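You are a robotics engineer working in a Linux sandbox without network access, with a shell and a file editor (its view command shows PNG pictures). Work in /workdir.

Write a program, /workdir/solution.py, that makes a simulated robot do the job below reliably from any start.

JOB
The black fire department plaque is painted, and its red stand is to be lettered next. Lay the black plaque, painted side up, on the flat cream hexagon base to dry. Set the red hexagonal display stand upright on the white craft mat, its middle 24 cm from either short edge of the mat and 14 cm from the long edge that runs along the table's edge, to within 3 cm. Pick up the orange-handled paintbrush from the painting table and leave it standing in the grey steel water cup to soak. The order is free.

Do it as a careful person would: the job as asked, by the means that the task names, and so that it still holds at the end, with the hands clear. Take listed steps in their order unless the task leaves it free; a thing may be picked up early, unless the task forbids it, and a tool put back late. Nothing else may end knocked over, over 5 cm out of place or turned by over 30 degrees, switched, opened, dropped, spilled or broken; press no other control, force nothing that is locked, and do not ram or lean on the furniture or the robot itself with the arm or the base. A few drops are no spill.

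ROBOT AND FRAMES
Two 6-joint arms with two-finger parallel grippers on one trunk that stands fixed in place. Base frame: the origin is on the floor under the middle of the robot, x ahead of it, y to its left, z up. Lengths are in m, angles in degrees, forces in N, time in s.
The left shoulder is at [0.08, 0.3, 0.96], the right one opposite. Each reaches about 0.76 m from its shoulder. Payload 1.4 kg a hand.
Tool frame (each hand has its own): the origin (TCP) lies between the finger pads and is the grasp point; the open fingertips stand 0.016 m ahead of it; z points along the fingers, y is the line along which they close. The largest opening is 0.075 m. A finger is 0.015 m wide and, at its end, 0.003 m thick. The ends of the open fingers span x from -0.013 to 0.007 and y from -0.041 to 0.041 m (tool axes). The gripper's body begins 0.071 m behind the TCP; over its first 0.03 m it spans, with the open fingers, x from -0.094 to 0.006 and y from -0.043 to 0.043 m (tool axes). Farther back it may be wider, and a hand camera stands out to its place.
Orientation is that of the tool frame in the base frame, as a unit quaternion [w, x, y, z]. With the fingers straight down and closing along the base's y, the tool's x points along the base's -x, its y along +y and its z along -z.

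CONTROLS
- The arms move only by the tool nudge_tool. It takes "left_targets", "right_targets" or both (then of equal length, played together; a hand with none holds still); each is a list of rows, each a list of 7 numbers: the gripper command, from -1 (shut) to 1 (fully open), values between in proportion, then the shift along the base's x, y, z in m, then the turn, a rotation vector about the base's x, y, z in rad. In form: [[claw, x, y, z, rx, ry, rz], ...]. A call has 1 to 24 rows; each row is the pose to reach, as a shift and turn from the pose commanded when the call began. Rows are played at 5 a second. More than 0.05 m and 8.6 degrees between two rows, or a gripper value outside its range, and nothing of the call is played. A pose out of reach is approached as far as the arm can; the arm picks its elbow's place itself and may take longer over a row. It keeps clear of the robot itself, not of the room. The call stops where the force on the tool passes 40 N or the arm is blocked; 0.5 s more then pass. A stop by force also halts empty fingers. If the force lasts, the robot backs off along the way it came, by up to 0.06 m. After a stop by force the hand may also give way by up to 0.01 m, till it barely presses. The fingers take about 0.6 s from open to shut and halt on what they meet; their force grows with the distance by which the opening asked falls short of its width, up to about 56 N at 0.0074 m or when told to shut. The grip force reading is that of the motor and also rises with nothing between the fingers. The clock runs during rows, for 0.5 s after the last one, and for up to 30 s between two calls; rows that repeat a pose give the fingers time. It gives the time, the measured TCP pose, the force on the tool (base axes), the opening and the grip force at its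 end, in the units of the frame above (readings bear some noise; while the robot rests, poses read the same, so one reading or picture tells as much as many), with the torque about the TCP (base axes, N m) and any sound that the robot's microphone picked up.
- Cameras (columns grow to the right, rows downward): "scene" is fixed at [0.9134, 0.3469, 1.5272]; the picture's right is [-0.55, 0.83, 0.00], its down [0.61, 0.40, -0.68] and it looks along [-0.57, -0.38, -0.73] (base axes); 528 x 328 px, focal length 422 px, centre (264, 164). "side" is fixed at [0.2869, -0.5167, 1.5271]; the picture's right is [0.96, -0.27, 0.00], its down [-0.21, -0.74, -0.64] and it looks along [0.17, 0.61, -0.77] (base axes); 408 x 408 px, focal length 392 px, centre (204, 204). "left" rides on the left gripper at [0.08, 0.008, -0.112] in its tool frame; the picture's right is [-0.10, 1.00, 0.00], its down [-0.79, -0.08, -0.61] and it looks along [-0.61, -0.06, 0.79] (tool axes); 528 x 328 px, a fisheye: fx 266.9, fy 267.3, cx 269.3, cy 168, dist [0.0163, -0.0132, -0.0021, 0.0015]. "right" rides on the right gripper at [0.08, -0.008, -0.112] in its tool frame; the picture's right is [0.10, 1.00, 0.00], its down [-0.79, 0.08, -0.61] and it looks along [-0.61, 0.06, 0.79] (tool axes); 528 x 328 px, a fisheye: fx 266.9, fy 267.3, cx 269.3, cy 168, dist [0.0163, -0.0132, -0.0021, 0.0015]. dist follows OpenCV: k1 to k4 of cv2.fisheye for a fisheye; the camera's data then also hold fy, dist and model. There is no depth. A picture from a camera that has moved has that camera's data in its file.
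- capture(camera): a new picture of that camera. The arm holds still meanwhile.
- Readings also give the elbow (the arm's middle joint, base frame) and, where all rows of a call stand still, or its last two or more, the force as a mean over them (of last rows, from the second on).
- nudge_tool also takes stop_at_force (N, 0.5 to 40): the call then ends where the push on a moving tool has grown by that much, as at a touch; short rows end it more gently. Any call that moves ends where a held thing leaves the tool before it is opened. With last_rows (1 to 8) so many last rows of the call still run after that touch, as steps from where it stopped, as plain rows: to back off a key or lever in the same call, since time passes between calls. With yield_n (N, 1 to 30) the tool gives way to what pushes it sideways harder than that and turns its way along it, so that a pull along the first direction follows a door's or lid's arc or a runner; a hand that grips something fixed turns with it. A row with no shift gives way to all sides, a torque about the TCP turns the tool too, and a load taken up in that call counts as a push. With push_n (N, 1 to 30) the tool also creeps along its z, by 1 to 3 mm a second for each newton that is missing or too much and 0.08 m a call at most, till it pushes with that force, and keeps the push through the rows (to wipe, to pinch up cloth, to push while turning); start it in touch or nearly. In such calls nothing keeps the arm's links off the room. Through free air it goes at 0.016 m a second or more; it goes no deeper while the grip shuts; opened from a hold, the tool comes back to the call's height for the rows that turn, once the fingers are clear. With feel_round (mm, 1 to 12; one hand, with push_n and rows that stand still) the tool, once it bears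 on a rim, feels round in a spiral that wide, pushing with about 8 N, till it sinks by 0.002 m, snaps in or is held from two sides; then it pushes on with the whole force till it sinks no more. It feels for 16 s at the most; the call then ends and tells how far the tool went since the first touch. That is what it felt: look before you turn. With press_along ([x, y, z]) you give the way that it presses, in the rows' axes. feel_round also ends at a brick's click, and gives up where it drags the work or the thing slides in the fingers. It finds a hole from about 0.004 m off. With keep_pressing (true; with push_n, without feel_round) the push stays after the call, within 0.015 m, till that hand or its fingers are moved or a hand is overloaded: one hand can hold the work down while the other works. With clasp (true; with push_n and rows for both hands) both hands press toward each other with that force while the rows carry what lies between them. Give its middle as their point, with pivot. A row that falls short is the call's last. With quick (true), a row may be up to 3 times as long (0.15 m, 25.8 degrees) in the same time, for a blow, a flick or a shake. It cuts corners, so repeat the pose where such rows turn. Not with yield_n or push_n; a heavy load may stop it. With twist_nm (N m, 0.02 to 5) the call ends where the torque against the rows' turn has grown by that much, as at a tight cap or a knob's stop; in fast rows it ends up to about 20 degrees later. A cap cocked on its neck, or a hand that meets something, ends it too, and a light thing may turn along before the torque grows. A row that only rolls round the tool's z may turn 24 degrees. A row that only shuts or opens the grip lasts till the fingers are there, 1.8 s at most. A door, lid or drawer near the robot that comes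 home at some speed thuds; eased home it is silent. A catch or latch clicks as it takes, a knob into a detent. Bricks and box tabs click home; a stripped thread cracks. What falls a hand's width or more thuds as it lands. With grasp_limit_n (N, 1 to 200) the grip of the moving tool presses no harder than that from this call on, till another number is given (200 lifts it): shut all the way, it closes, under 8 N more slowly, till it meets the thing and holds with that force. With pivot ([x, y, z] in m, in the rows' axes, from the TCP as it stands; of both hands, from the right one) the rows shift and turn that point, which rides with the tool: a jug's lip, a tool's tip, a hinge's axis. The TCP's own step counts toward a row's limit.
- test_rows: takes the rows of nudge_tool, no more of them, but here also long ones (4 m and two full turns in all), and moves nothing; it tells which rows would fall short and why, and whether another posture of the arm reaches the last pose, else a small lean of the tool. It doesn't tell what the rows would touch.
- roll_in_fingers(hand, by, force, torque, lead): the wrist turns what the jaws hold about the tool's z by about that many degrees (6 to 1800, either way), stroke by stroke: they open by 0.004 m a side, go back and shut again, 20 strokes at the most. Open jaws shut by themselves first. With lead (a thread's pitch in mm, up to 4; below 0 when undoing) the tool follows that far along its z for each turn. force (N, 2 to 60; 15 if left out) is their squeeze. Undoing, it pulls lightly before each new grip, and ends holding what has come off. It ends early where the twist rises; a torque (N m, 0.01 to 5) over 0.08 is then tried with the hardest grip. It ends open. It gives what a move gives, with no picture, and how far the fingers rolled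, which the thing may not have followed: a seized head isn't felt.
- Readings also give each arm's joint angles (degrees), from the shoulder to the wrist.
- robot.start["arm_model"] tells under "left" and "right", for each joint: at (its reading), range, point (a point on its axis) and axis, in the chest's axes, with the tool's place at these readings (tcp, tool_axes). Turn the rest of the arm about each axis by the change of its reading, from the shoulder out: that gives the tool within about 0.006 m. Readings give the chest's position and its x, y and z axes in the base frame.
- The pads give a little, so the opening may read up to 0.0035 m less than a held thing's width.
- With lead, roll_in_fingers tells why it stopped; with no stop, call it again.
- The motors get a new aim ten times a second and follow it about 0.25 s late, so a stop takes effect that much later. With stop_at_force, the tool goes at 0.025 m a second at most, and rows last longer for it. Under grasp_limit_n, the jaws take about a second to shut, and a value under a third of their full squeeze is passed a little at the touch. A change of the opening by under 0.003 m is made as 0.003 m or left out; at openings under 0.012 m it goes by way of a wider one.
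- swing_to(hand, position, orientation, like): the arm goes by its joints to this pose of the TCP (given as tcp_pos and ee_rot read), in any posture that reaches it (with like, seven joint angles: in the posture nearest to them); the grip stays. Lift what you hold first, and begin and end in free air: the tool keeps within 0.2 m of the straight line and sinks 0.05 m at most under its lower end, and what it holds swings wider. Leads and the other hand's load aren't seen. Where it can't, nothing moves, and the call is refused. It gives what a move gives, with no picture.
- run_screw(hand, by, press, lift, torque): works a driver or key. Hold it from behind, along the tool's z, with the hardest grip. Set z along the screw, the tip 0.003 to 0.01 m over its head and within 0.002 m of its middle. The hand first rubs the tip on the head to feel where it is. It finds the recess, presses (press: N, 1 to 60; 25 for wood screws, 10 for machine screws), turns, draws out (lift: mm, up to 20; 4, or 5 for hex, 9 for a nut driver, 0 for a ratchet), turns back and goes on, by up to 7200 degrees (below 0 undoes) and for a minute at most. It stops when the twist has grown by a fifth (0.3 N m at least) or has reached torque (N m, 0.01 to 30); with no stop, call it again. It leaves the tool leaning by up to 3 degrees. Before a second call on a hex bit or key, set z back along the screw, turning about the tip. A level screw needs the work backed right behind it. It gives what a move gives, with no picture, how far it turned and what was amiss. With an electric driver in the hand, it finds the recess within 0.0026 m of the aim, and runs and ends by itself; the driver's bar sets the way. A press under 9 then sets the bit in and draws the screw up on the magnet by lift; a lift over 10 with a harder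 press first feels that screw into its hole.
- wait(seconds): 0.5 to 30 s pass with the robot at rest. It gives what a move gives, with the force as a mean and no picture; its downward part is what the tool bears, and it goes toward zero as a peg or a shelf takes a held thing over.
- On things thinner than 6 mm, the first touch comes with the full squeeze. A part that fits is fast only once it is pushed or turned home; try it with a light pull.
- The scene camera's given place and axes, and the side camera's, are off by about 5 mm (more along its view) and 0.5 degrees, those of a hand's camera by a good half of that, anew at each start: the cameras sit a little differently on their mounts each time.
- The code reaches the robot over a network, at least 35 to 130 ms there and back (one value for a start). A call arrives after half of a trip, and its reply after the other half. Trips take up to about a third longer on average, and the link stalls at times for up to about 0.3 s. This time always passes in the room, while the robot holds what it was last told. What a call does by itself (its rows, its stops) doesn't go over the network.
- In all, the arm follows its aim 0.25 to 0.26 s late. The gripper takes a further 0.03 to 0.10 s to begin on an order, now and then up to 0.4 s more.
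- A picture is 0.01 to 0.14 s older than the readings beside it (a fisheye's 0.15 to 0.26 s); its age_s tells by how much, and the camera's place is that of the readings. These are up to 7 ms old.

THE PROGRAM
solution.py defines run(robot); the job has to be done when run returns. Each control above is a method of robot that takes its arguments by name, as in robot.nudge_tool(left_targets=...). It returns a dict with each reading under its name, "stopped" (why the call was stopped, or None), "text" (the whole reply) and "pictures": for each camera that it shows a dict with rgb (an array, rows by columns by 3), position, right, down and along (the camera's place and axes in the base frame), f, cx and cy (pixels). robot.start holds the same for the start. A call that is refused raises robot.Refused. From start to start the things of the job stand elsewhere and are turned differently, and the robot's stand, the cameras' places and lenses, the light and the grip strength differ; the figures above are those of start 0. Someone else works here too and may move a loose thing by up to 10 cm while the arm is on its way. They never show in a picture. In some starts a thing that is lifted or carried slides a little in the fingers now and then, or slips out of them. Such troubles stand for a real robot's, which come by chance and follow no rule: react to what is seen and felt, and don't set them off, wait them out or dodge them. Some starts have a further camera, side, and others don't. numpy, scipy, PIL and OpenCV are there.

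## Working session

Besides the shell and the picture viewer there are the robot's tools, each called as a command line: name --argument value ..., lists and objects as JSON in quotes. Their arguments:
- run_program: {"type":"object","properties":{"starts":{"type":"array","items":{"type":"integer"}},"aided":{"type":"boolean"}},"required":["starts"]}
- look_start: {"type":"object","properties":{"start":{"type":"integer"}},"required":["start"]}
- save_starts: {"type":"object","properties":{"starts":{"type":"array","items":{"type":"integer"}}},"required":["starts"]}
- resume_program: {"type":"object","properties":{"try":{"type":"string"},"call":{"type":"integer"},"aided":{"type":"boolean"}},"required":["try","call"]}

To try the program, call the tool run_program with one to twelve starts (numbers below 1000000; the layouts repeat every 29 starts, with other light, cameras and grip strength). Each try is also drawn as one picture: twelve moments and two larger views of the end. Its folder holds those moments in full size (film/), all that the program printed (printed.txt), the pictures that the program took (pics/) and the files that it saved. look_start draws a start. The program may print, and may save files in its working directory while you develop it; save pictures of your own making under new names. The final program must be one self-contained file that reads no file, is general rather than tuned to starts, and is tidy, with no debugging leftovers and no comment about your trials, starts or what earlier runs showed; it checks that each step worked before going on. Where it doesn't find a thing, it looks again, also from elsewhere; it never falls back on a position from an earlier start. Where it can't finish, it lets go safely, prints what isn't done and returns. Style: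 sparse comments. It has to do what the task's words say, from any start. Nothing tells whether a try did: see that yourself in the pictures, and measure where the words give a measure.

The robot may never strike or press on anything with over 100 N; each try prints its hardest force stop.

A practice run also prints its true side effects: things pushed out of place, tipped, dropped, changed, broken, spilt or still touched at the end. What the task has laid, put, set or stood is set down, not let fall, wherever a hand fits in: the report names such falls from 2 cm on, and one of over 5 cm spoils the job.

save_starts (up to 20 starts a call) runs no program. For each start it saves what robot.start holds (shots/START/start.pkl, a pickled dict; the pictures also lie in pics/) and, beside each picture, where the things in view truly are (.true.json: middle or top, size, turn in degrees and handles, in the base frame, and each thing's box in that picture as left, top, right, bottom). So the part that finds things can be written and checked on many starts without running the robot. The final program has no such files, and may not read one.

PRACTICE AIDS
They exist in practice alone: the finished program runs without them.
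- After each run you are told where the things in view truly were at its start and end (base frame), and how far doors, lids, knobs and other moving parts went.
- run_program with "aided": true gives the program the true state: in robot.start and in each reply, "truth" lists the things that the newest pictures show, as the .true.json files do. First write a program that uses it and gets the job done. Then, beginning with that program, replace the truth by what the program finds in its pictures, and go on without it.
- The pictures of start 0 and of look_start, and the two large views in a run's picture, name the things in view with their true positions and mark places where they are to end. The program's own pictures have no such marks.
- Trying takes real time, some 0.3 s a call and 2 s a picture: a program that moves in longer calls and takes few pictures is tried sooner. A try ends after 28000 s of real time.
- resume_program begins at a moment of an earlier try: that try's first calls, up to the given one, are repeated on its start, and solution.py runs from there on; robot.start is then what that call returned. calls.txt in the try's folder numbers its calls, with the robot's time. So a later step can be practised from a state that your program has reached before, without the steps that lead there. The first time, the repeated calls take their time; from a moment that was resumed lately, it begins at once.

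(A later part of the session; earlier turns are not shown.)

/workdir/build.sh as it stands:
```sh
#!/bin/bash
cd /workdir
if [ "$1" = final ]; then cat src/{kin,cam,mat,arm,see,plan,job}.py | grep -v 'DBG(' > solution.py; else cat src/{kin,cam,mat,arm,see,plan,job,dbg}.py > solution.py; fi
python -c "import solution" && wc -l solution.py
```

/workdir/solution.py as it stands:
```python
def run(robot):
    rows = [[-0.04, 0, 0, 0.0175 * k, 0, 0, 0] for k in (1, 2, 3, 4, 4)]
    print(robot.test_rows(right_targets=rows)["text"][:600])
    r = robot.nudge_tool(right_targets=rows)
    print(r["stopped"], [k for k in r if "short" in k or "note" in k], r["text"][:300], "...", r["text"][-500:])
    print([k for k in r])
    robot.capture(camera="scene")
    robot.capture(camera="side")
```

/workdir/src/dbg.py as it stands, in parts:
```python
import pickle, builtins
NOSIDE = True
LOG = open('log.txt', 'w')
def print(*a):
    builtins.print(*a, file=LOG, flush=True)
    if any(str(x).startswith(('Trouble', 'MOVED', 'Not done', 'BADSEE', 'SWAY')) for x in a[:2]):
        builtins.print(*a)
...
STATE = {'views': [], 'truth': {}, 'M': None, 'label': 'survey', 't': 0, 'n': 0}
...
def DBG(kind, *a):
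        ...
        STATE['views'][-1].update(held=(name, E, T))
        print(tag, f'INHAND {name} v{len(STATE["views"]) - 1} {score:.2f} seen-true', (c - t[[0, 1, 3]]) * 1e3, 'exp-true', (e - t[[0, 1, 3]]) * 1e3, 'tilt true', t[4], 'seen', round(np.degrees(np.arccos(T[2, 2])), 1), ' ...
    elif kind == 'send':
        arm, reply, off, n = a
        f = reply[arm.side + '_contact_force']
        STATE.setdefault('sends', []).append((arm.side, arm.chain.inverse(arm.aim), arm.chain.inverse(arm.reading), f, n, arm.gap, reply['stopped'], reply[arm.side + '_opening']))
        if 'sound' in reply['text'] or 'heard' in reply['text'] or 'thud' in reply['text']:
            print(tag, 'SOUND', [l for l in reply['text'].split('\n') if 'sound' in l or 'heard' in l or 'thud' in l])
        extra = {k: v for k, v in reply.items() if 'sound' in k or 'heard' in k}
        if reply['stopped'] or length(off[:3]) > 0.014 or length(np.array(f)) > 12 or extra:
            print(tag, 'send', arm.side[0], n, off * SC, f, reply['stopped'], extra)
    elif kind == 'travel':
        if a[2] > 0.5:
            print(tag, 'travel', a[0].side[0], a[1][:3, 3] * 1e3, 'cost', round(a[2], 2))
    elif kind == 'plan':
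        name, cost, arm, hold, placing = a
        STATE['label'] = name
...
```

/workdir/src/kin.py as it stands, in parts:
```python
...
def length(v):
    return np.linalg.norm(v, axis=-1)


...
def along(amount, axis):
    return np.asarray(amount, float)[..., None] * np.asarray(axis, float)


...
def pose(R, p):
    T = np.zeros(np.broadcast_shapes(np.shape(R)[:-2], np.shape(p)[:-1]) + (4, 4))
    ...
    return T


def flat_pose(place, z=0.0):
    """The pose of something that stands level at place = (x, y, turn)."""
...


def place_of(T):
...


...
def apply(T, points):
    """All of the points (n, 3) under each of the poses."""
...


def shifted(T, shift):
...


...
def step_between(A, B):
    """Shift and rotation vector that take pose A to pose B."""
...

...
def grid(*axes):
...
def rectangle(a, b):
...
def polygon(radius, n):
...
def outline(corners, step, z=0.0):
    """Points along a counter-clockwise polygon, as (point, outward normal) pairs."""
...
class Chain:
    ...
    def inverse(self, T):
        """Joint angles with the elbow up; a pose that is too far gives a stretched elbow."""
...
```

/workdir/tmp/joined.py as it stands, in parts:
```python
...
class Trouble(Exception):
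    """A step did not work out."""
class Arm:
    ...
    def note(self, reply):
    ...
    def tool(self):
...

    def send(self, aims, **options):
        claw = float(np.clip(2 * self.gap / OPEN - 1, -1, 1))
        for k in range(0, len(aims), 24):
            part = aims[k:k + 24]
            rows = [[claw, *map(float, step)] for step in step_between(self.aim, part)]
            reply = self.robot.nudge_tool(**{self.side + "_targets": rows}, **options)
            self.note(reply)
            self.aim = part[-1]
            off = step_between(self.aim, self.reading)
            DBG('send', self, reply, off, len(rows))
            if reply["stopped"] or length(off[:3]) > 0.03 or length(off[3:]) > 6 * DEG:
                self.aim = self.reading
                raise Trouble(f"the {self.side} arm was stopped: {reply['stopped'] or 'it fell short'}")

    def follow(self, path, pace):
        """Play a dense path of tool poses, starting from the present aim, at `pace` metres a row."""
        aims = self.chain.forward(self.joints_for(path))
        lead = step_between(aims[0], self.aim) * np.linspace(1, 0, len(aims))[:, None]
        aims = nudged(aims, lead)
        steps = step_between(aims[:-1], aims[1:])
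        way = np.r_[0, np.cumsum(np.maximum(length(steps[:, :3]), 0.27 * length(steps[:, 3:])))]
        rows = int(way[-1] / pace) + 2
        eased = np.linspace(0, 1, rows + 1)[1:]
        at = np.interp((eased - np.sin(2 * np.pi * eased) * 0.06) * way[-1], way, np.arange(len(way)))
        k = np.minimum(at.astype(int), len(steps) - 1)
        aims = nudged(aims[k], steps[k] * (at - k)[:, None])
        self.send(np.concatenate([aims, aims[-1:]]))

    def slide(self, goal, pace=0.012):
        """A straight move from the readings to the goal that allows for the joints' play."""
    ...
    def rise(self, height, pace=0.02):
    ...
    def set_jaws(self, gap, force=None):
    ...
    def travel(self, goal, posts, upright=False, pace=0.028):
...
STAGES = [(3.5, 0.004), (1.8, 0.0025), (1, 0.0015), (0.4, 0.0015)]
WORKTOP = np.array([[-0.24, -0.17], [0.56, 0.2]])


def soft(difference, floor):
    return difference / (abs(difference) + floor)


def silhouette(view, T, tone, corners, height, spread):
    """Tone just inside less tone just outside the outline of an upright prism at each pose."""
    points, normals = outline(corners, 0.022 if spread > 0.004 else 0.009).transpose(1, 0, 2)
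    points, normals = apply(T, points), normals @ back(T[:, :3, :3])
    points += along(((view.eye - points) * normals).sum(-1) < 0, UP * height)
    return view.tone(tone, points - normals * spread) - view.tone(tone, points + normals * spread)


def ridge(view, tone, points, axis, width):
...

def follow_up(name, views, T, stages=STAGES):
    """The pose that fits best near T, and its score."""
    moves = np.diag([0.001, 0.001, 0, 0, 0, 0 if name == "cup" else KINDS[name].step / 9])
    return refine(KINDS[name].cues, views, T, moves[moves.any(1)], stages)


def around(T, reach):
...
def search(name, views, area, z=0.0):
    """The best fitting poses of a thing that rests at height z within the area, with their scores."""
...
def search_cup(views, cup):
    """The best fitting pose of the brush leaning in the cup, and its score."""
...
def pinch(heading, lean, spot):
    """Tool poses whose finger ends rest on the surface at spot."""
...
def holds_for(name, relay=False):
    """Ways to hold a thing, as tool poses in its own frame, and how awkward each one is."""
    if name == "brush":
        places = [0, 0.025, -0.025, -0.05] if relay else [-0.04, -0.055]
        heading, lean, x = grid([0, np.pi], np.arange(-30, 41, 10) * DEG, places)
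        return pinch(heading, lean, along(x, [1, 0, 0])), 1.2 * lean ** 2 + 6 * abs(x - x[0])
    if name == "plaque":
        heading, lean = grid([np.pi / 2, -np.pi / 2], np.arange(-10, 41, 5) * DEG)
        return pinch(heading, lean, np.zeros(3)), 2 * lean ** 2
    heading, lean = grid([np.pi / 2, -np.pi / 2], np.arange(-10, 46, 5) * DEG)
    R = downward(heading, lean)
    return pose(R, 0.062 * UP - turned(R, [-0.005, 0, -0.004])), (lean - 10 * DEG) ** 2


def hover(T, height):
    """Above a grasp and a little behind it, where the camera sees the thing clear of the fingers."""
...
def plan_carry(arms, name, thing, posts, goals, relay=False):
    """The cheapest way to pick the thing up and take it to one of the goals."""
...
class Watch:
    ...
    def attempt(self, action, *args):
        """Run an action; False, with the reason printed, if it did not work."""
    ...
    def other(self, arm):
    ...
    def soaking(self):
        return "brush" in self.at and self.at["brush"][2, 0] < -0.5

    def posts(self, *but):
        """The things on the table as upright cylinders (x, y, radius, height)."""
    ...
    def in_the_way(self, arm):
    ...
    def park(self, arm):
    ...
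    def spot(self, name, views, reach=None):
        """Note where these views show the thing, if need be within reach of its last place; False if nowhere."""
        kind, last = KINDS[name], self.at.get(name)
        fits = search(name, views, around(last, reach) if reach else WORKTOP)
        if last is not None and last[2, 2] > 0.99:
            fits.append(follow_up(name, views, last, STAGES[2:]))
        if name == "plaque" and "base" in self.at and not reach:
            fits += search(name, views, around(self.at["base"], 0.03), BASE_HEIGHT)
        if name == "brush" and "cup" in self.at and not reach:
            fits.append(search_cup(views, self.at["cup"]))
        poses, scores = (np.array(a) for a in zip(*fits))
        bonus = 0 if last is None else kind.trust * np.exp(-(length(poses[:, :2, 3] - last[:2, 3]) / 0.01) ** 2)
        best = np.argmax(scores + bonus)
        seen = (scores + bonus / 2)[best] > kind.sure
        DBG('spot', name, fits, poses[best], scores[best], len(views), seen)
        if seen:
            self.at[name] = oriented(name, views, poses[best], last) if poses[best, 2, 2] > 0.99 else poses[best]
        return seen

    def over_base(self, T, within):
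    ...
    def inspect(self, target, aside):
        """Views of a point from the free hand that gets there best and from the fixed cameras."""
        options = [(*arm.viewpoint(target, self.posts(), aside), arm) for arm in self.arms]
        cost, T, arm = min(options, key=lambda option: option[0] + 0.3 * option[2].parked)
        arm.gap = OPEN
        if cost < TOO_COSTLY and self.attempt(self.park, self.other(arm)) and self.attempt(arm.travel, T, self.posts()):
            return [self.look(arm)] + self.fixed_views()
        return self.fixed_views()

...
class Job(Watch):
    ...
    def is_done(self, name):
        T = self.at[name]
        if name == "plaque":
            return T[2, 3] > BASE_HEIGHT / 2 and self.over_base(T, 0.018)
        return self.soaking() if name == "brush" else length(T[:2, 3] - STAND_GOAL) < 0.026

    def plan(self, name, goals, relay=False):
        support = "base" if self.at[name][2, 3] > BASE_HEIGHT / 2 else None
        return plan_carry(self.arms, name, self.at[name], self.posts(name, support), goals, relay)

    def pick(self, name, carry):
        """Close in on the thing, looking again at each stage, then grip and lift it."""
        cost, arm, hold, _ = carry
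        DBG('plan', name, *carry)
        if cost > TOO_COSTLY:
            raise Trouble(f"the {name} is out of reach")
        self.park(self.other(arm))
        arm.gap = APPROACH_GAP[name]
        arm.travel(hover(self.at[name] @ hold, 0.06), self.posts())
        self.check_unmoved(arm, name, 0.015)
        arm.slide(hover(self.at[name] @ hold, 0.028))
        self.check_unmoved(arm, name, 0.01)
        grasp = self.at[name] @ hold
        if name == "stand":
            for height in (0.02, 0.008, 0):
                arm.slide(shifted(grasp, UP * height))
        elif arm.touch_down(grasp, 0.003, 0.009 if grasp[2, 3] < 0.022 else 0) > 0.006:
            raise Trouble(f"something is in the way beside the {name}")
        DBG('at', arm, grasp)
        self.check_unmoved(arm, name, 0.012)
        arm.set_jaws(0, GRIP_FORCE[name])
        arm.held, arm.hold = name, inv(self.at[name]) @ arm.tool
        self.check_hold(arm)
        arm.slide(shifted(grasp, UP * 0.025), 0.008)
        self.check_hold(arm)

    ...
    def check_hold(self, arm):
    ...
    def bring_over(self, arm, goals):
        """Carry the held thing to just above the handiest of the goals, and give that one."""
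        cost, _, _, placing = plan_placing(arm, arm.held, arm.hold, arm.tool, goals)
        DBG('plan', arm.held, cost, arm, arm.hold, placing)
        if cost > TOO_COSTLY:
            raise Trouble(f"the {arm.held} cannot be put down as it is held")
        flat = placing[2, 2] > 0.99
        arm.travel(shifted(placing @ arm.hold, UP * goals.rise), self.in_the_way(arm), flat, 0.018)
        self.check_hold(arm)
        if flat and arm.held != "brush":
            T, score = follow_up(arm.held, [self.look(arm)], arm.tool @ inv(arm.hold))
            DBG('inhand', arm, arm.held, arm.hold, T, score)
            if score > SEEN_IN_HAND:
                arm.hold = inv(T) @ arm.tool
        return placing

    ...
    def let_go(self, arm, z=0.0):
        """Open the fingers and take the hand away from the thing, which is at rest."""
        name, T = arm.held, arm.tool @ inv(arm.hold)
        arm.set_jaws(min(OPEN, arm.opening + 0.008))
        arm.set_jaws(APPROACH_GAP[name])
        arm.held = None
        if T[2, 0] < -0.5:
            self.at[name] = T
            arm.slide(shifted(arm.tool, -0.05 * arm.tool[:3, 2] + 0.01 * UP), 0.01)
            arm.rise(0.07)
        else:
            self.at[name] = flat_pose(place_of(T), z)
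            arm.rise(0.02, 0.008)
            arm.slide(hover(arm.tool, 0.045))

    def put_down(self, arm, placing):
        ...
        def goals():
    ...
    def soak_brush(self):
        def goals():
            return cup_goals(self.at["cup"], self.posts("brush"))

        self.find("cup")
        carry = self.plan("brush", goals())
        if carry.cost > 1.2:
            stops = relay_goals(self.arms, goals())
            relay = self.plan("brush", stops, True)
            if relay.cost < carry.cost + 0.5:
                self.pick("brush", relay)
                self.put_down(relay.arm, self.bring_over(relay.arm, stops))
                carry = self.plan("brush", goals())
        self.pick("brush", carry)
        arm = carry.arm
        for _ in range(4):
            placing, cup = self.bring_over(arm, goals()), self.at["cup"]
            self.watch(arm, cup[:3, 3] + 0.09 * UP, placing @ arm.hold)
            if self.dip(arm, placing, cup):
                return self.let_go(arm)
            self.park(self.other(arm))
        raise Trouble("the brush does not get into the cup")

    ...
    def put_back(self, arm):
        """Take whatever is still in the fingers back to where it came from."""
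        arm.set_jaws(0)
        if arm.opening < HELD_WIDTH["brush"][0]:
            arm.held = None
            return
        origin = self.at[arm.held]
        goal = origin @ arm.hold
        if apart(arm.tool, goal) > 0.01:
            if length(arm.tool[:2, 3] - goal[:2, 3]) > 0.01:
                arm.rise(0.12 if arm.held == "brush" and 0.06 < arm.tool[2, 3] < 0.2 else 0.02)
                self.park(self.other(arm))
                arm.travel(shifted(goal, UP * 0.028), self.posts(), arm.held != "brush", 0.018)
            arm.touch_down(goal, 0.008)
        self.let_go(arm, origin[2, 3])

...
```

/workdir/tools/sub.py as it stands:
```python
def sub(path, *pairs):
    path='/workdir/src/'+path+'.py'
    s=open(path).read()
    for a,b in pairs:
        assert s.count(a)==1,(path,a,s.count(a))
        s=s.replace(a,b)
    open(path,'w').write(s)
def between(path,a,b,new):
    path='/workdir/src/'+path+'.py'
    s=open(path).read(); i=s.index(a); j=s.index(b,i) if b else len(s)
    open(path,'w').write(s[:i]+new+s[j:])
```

View /workdir/tmp/m.png

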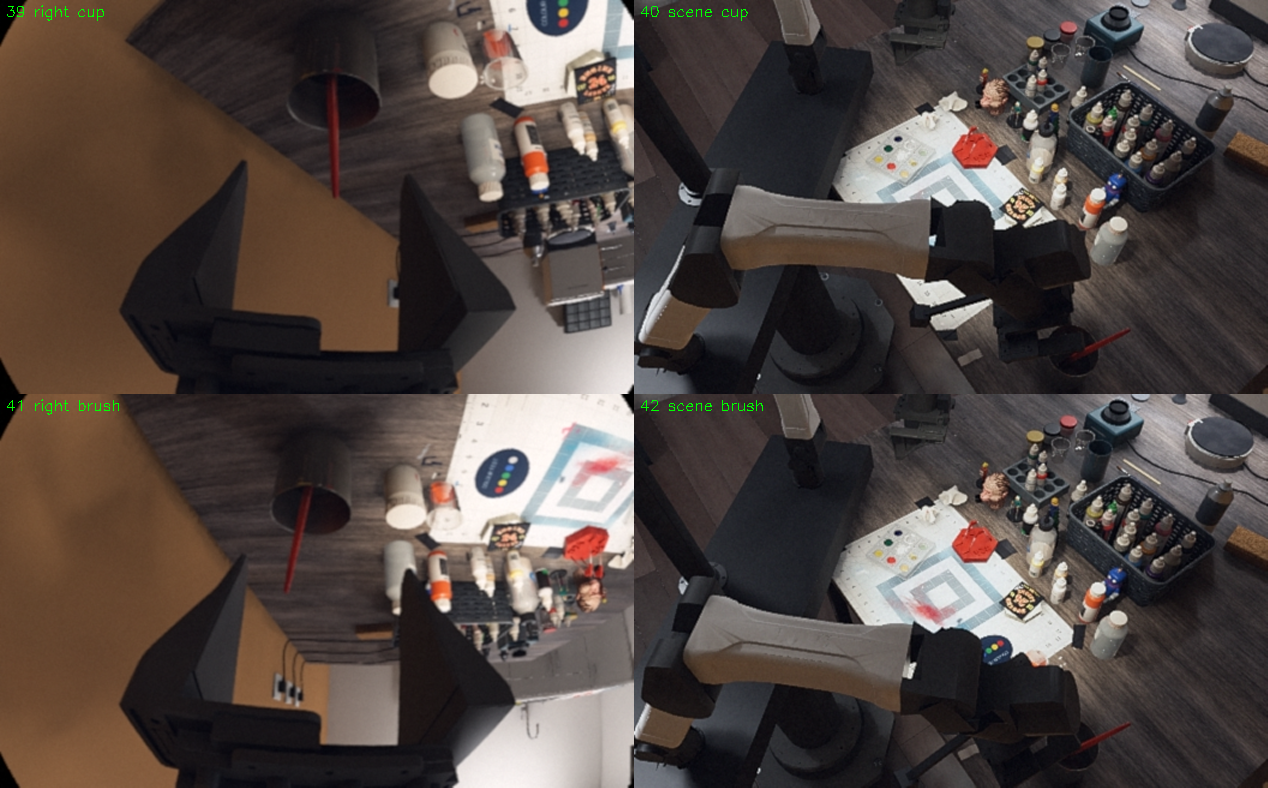

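```bash
cd /workdir && PYTHONPATH=tools python - <<'E'
from sub import *
between('arm','    def send(self, aims','    def follow(self','''    def send(self, aims, **options):
        slack = self.chain.slack(self.chain.inverse(np.concatenate([[self.aim], aims])))
        if slack.min() < min(slack[0] - DEG, -4 * DEG):
            raise Trouble(f"the {self.side} arm does not reach")
        claw = float(np.clip(2 * self.gap / OPEN - 1, -1, 1))
        for k in range(0, len(aims), 24):
            part = aims[k:k + 24]
            rows = [[claw, *map(float, step)] for step in step_between(self.aim, part)]
            reply = self.robot.nudge_tool(**{self.side + "_targets": rows}, **options)
            self.note(reply)
            self.aim = part[-1]
            off = step_between(self.aim, self.reading)
            DBG('send', self, reply, off, len(rows))
            short = "out of reach" in reply["text"] or length(off[:3]) > 0.03 or length(off[3:]) > 6 * DEG
            if reply["stopped"] or short:
                self.note(self.robot.wait(seconds=1))
                self.aim = self.reading
                raise Trouble(f"the {self.side} arm was stopped: {reply['stopped'] or 'it fell short'}")

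''')
sub('dbg',("""extra = {k: v for k, v in reply.items() if 'sound' in k or 'heard' in k}""","""extra = {k: v for k, v in reply.items() if 'sound' in k or 'heard' in k or 'reach' in k}"""))
sub('see',
('''def follow_up(name''','''def propped(T, props):
    """How the plaque lies at T's place: on the table, and on those of the points that are under it."""
    flat = flat_pose(place_of(T))
    points = apply(inv(flat), props)
    under = points[(abs(points[:, :2]) < np.array(PLAQUE[:2]) / 2).all(1)]
    points = np.vstack([under, np.pad(rectangle(*PLAQUE[:2]), ((0, 0), (0, 1)))])
    slopes = np.column_stack(grid(*[np.linspace(-0.4, 0.4, 41)] * 2))
    heights = (points[:, 2] - slopes @ points[:, :2].T).max(1)
    k = np.argmin(heights + 1e-4 * length(slopes))
    return flat @ pose(rot([slopes[k, 1], -slopes[k, 0], 0]), UP * heights[k])


def follow_up(name'''),
('''WORKTOP = np.array([[-0.24, -0.17], [0.56, 0.2]])
''','''WORKTOP = np.array([[-0.24, -0.17], [0.56, 0.2]])


def hexagon_top(radius, z):
    return np.concatenate([outline(polygon(radius * k / 4, 6), 0.003, z)[:, 0] for k in (1, 2, 3, 4)])


# Points on top of the low things, on which a dropped plaque may come to lie.
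TOPS = {"base": hexagon_top(BASE_RADIUS, BASE_HEIGHT), "stand": hexagon_top(STAND_RADIUS, STAND_FOOT),
        "brush": along(np.linspace(-0.06, 0.06, 40), [1, 0, 0]) + UP * 1.7 * BRUSH_RADIUS}


def lying(T):
    return T[2, 2] > 0.9
'''))
sub('plan',
('''        heading, lean = grid([np.pi / 2, -np.pi / 2], np.arange(-10, 41, 5) * DEG)
        return pinch(heading, lean, np.zeros(3)), 2 * lean ** 2
''','''        heading, lean, y = grid([np.pi / 2, -np.pi / 2], np.arange(-10, 41, 5) * DEG, [0, 0.022, -0.022])
        return pinch(heading, lean, along(y, [0, 1, 0])), 2 * lean ** 2 + 40 * abs(y)
'''))
sub('job',
('''        return "brush" in self.at and self.at["brush"][2, 0] < -0.5
''','''        return "brush" in self.at and not lying(self.at["brush"])
'''),
('''        if last is not None and last[2, 2] > 0.99:
            fits.append(follow_up(name, views, last, STAGES[2:]))
        if name == "plaque" and "base" in self.at and not reach:
            fits += search(name, views, around(self.at["base"], 0.03), BASE_HEIGHT)
        if name == "brush" and "cup" in self.at and not reach:
            fits.append(search_cup(views, self.at["cup"]))
        poses, scores = (np.array(a) for a in zip(*fits))
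        bonus = 0 if last is None else kind.trust * np.exp(-(length(poses[:, :2, 3] - last[:2, 3]) / 0.01) ** 2)
''','''        if name == "plaque" and "base" in self.at:
            if not reach:
                fits += search(name, views, around(self.at["base"], 0.04), BASE_HEIGHT)
            props = np.vstack([apply(T, TOPS[low]) for low, T in self.at.items() if low in TOPS and lying(T)])
            raised = [propped(T, props) for T, _ in fits]
            fits += [follow_up(name, views, T, STAGES[1:]) for T in raised if 0.002 < T[2, 3] < BASE_HEIGHT - 0.0005]
        if name == "brush" and "cup" in self.at and not reach:
            fits.append(search_cup(views, self.at["cup"]))
        if last is not None and lying(last):
            fits.append(follow_up(name, views, last, STAGES[2:]))
        poses, scores = (np.array(a) for a in zip(*fits))
        bonus = 0 if last is None else kind.trust * np.exp(-(length(poses[:, :3, 3] - last[:3, 3]) / 0.01) ** 2)
'''),
('''if poses[best, 2, 2] > 0.99 else poses[best]''','''if lying(poses[best]) else poses[best]'''),
('''        support = "base" if self.at[name][2, 3] > BASE_HEIGHT / 2 else None
        return plan_carry(self.arms, name, self.at[name], self.posts(name, support), goals, relay)
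''','''        return plan_carry(self.arms, name, self.at[name], self.posts(name), goals, relay)
'''),
('''0.009 if grasp[2, 3] < 0.022 else 0) > 0.006''','''0.009 if self.at[name][2, 3] < 0.002 else 0.001) > 0.006'''),
('''        flat = placing[2, 2] > 0.99
        arm.travel(shifted(placing @ arm.hold, UP * goals.rise), self.in_the_way(arm), flat, 0.018)
        self.check_hold(arm)
        if flat and arm.held != "brush":
''','''        arm.travel(shifted(placing @ arm.hold, UP * goals.rise), self.in_the_way(arm), lying(placing), 0.018)
        self.check_hold(arm)
        if arm.held != "brush":
'''),
('''        if T[2, 0] < -0.5:
            self.at[name] = T
            arm.slide(shifted(arm.tool, -0.05 * arm.tool[:3, 2] + 0.01 * UP), 0.01)
            arm.rise(0.07)
        else:
            self.at[name] = flat_pose(place_of(T), z)
            arm.rise(0.02, 0.008)
            arm.slide(hover(arm.tool, 0.045))
''','''        if lying(T):
            self.at[name] = flat_pose(place_of(T), z)
            arm.rise(0.02, 0.008)
            arm.slide(hover(arm.tool, 0.045))
        else:
            self.at[name] = T
            arm.slide(shifted(arm.tool, -0.05 * arm.tool[:3, 2] + 0.01 * UP), 0.01)
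            arm.rise(0.07)
'''),
('''            if self.dip(arm, placing, cup):
                return self.let_go(arm)
            self.park(self.other(arm))
''','''            inside = self.dip(arm, placing, cup)
            self.attempt(self.park, self.other(arm))
            if inside:
                return self.let_go(arm)
'''),
('''                arm.rise(0.12 if arm.held == "brush" and 0.06 < arm.tool[2, 3] < 0.2 else 0.02)
                self.park(self.other(arm))
''','''                self.attempt(self.park, self.other(arm))
                arm.rise(0.12 if arm.held == "brush" and 0.06 < arm.tool[2, 3] < 0.2 else 0.02)
'''),
('''arm.travel(shifted(goal, UP * 0.028), self.posts(), arm.held != "brush", 0.018)''','''arm.travel(shifted(goal, UP * 0.028), self.in_the_way(arm), arm.held != "brush", 0.018)'''),
('''            return T[2, 3] > BASE_HEIGHT / 2 and self.over_base(T, 0.018)''','''            return T[2, 3] > BASE_HEIGHT - 0.002 and self.over_base(T, 0.018)'''))
E
./build.sh; for s in 100 200 300; do python tools/t_plan.py 'range(29)' $s | python -c "
import sys,re
out=[]
for l in sys.stdin:
    c=[float(x) for x in re.findall(r'(?:pl|st|br) (?:[lr] )?([\d.]+|inf)',l)]
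    b=min(c[2:])
    if max(c[0],c[1],b)>1.5: out.append(f'{l[:2]}: {c[0]} {c[1]} {b}')
print(*out,sep=' |')"; done
```

```text
1691 solution.py
 3: 0.09 0.21 2.25 |11: 0.35 1.85 3.12 |19: 0.05 1.66 0.19 |20: 0.42 0.22 3.67 |25: 0.49 0.22 2.79 |26: 0.68 0.21 1.63
 3: 0.09 0.21 2.25 |11: 0.35 1.85 3.12 |19: 0.05 1.66 0.19 |20: 0.42 0.22 3.67 |25: 0.49 0.22 2.79 |26: 0.68 0.21 1.63
 3: 0.09 0.21 2.26 |11: 0.35 1.85 3.12 |19: 0.05 1.66 0.19 |20: 0.42 0.22 3.67 |25: 0.49 0.22 2.79 |26: 0.68 0.21 1.63
```

```bash
cd /workdir && cat >> src/dbg.py <<'E'


INJECT = {'plaque': 2, 'brush': 1, 'stand': 1}
_follow = Arm.follow
def follow_and_drop(self, path, pace):
    name = self.held
    if not INJECT.get(name) or not STATE.get('carrying'):
        return _follow(self, path, pace)
    INJECT[name] -= 1
    rng = np.random.default_rng(int(abs(self.reading[0, 3]) * 1e6))
    left = length(path[:, :2, 3] - path[-1, :2, 3])
    k = max(2, int(np.argmax(left < rng.uniform(0.03, 0.078)))) if name == 'plaque' else int(rng.uniform(0.1, 0.85) * len(path))
    _follow(self, path[:k + 1], pace)
    self.set_jaws(min(OPEN, self.opening + 0.012))
    raise Trouble(f'injected drop of the {name} at {k}/{len(path)} {left[k] * 1e3:.0f} mm left, tool {self.tool[:3, 3] * 1e3}')
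Arm.follow = follow_and_drop
_bring = Job.bring_over
def bring_flagged(self, arm, goals):
    STATE['carrying'] = True
    try:
        return _bring(self, arm, goals)
    finally:
        STATE['carrying'] = False
Job.bring_over = bring_flagged
E
sed -i 's/^NOSIDE = True/NOSIDE = False/' src/dbg.py; ./build.sh
```

```text
1715 solution.py
```

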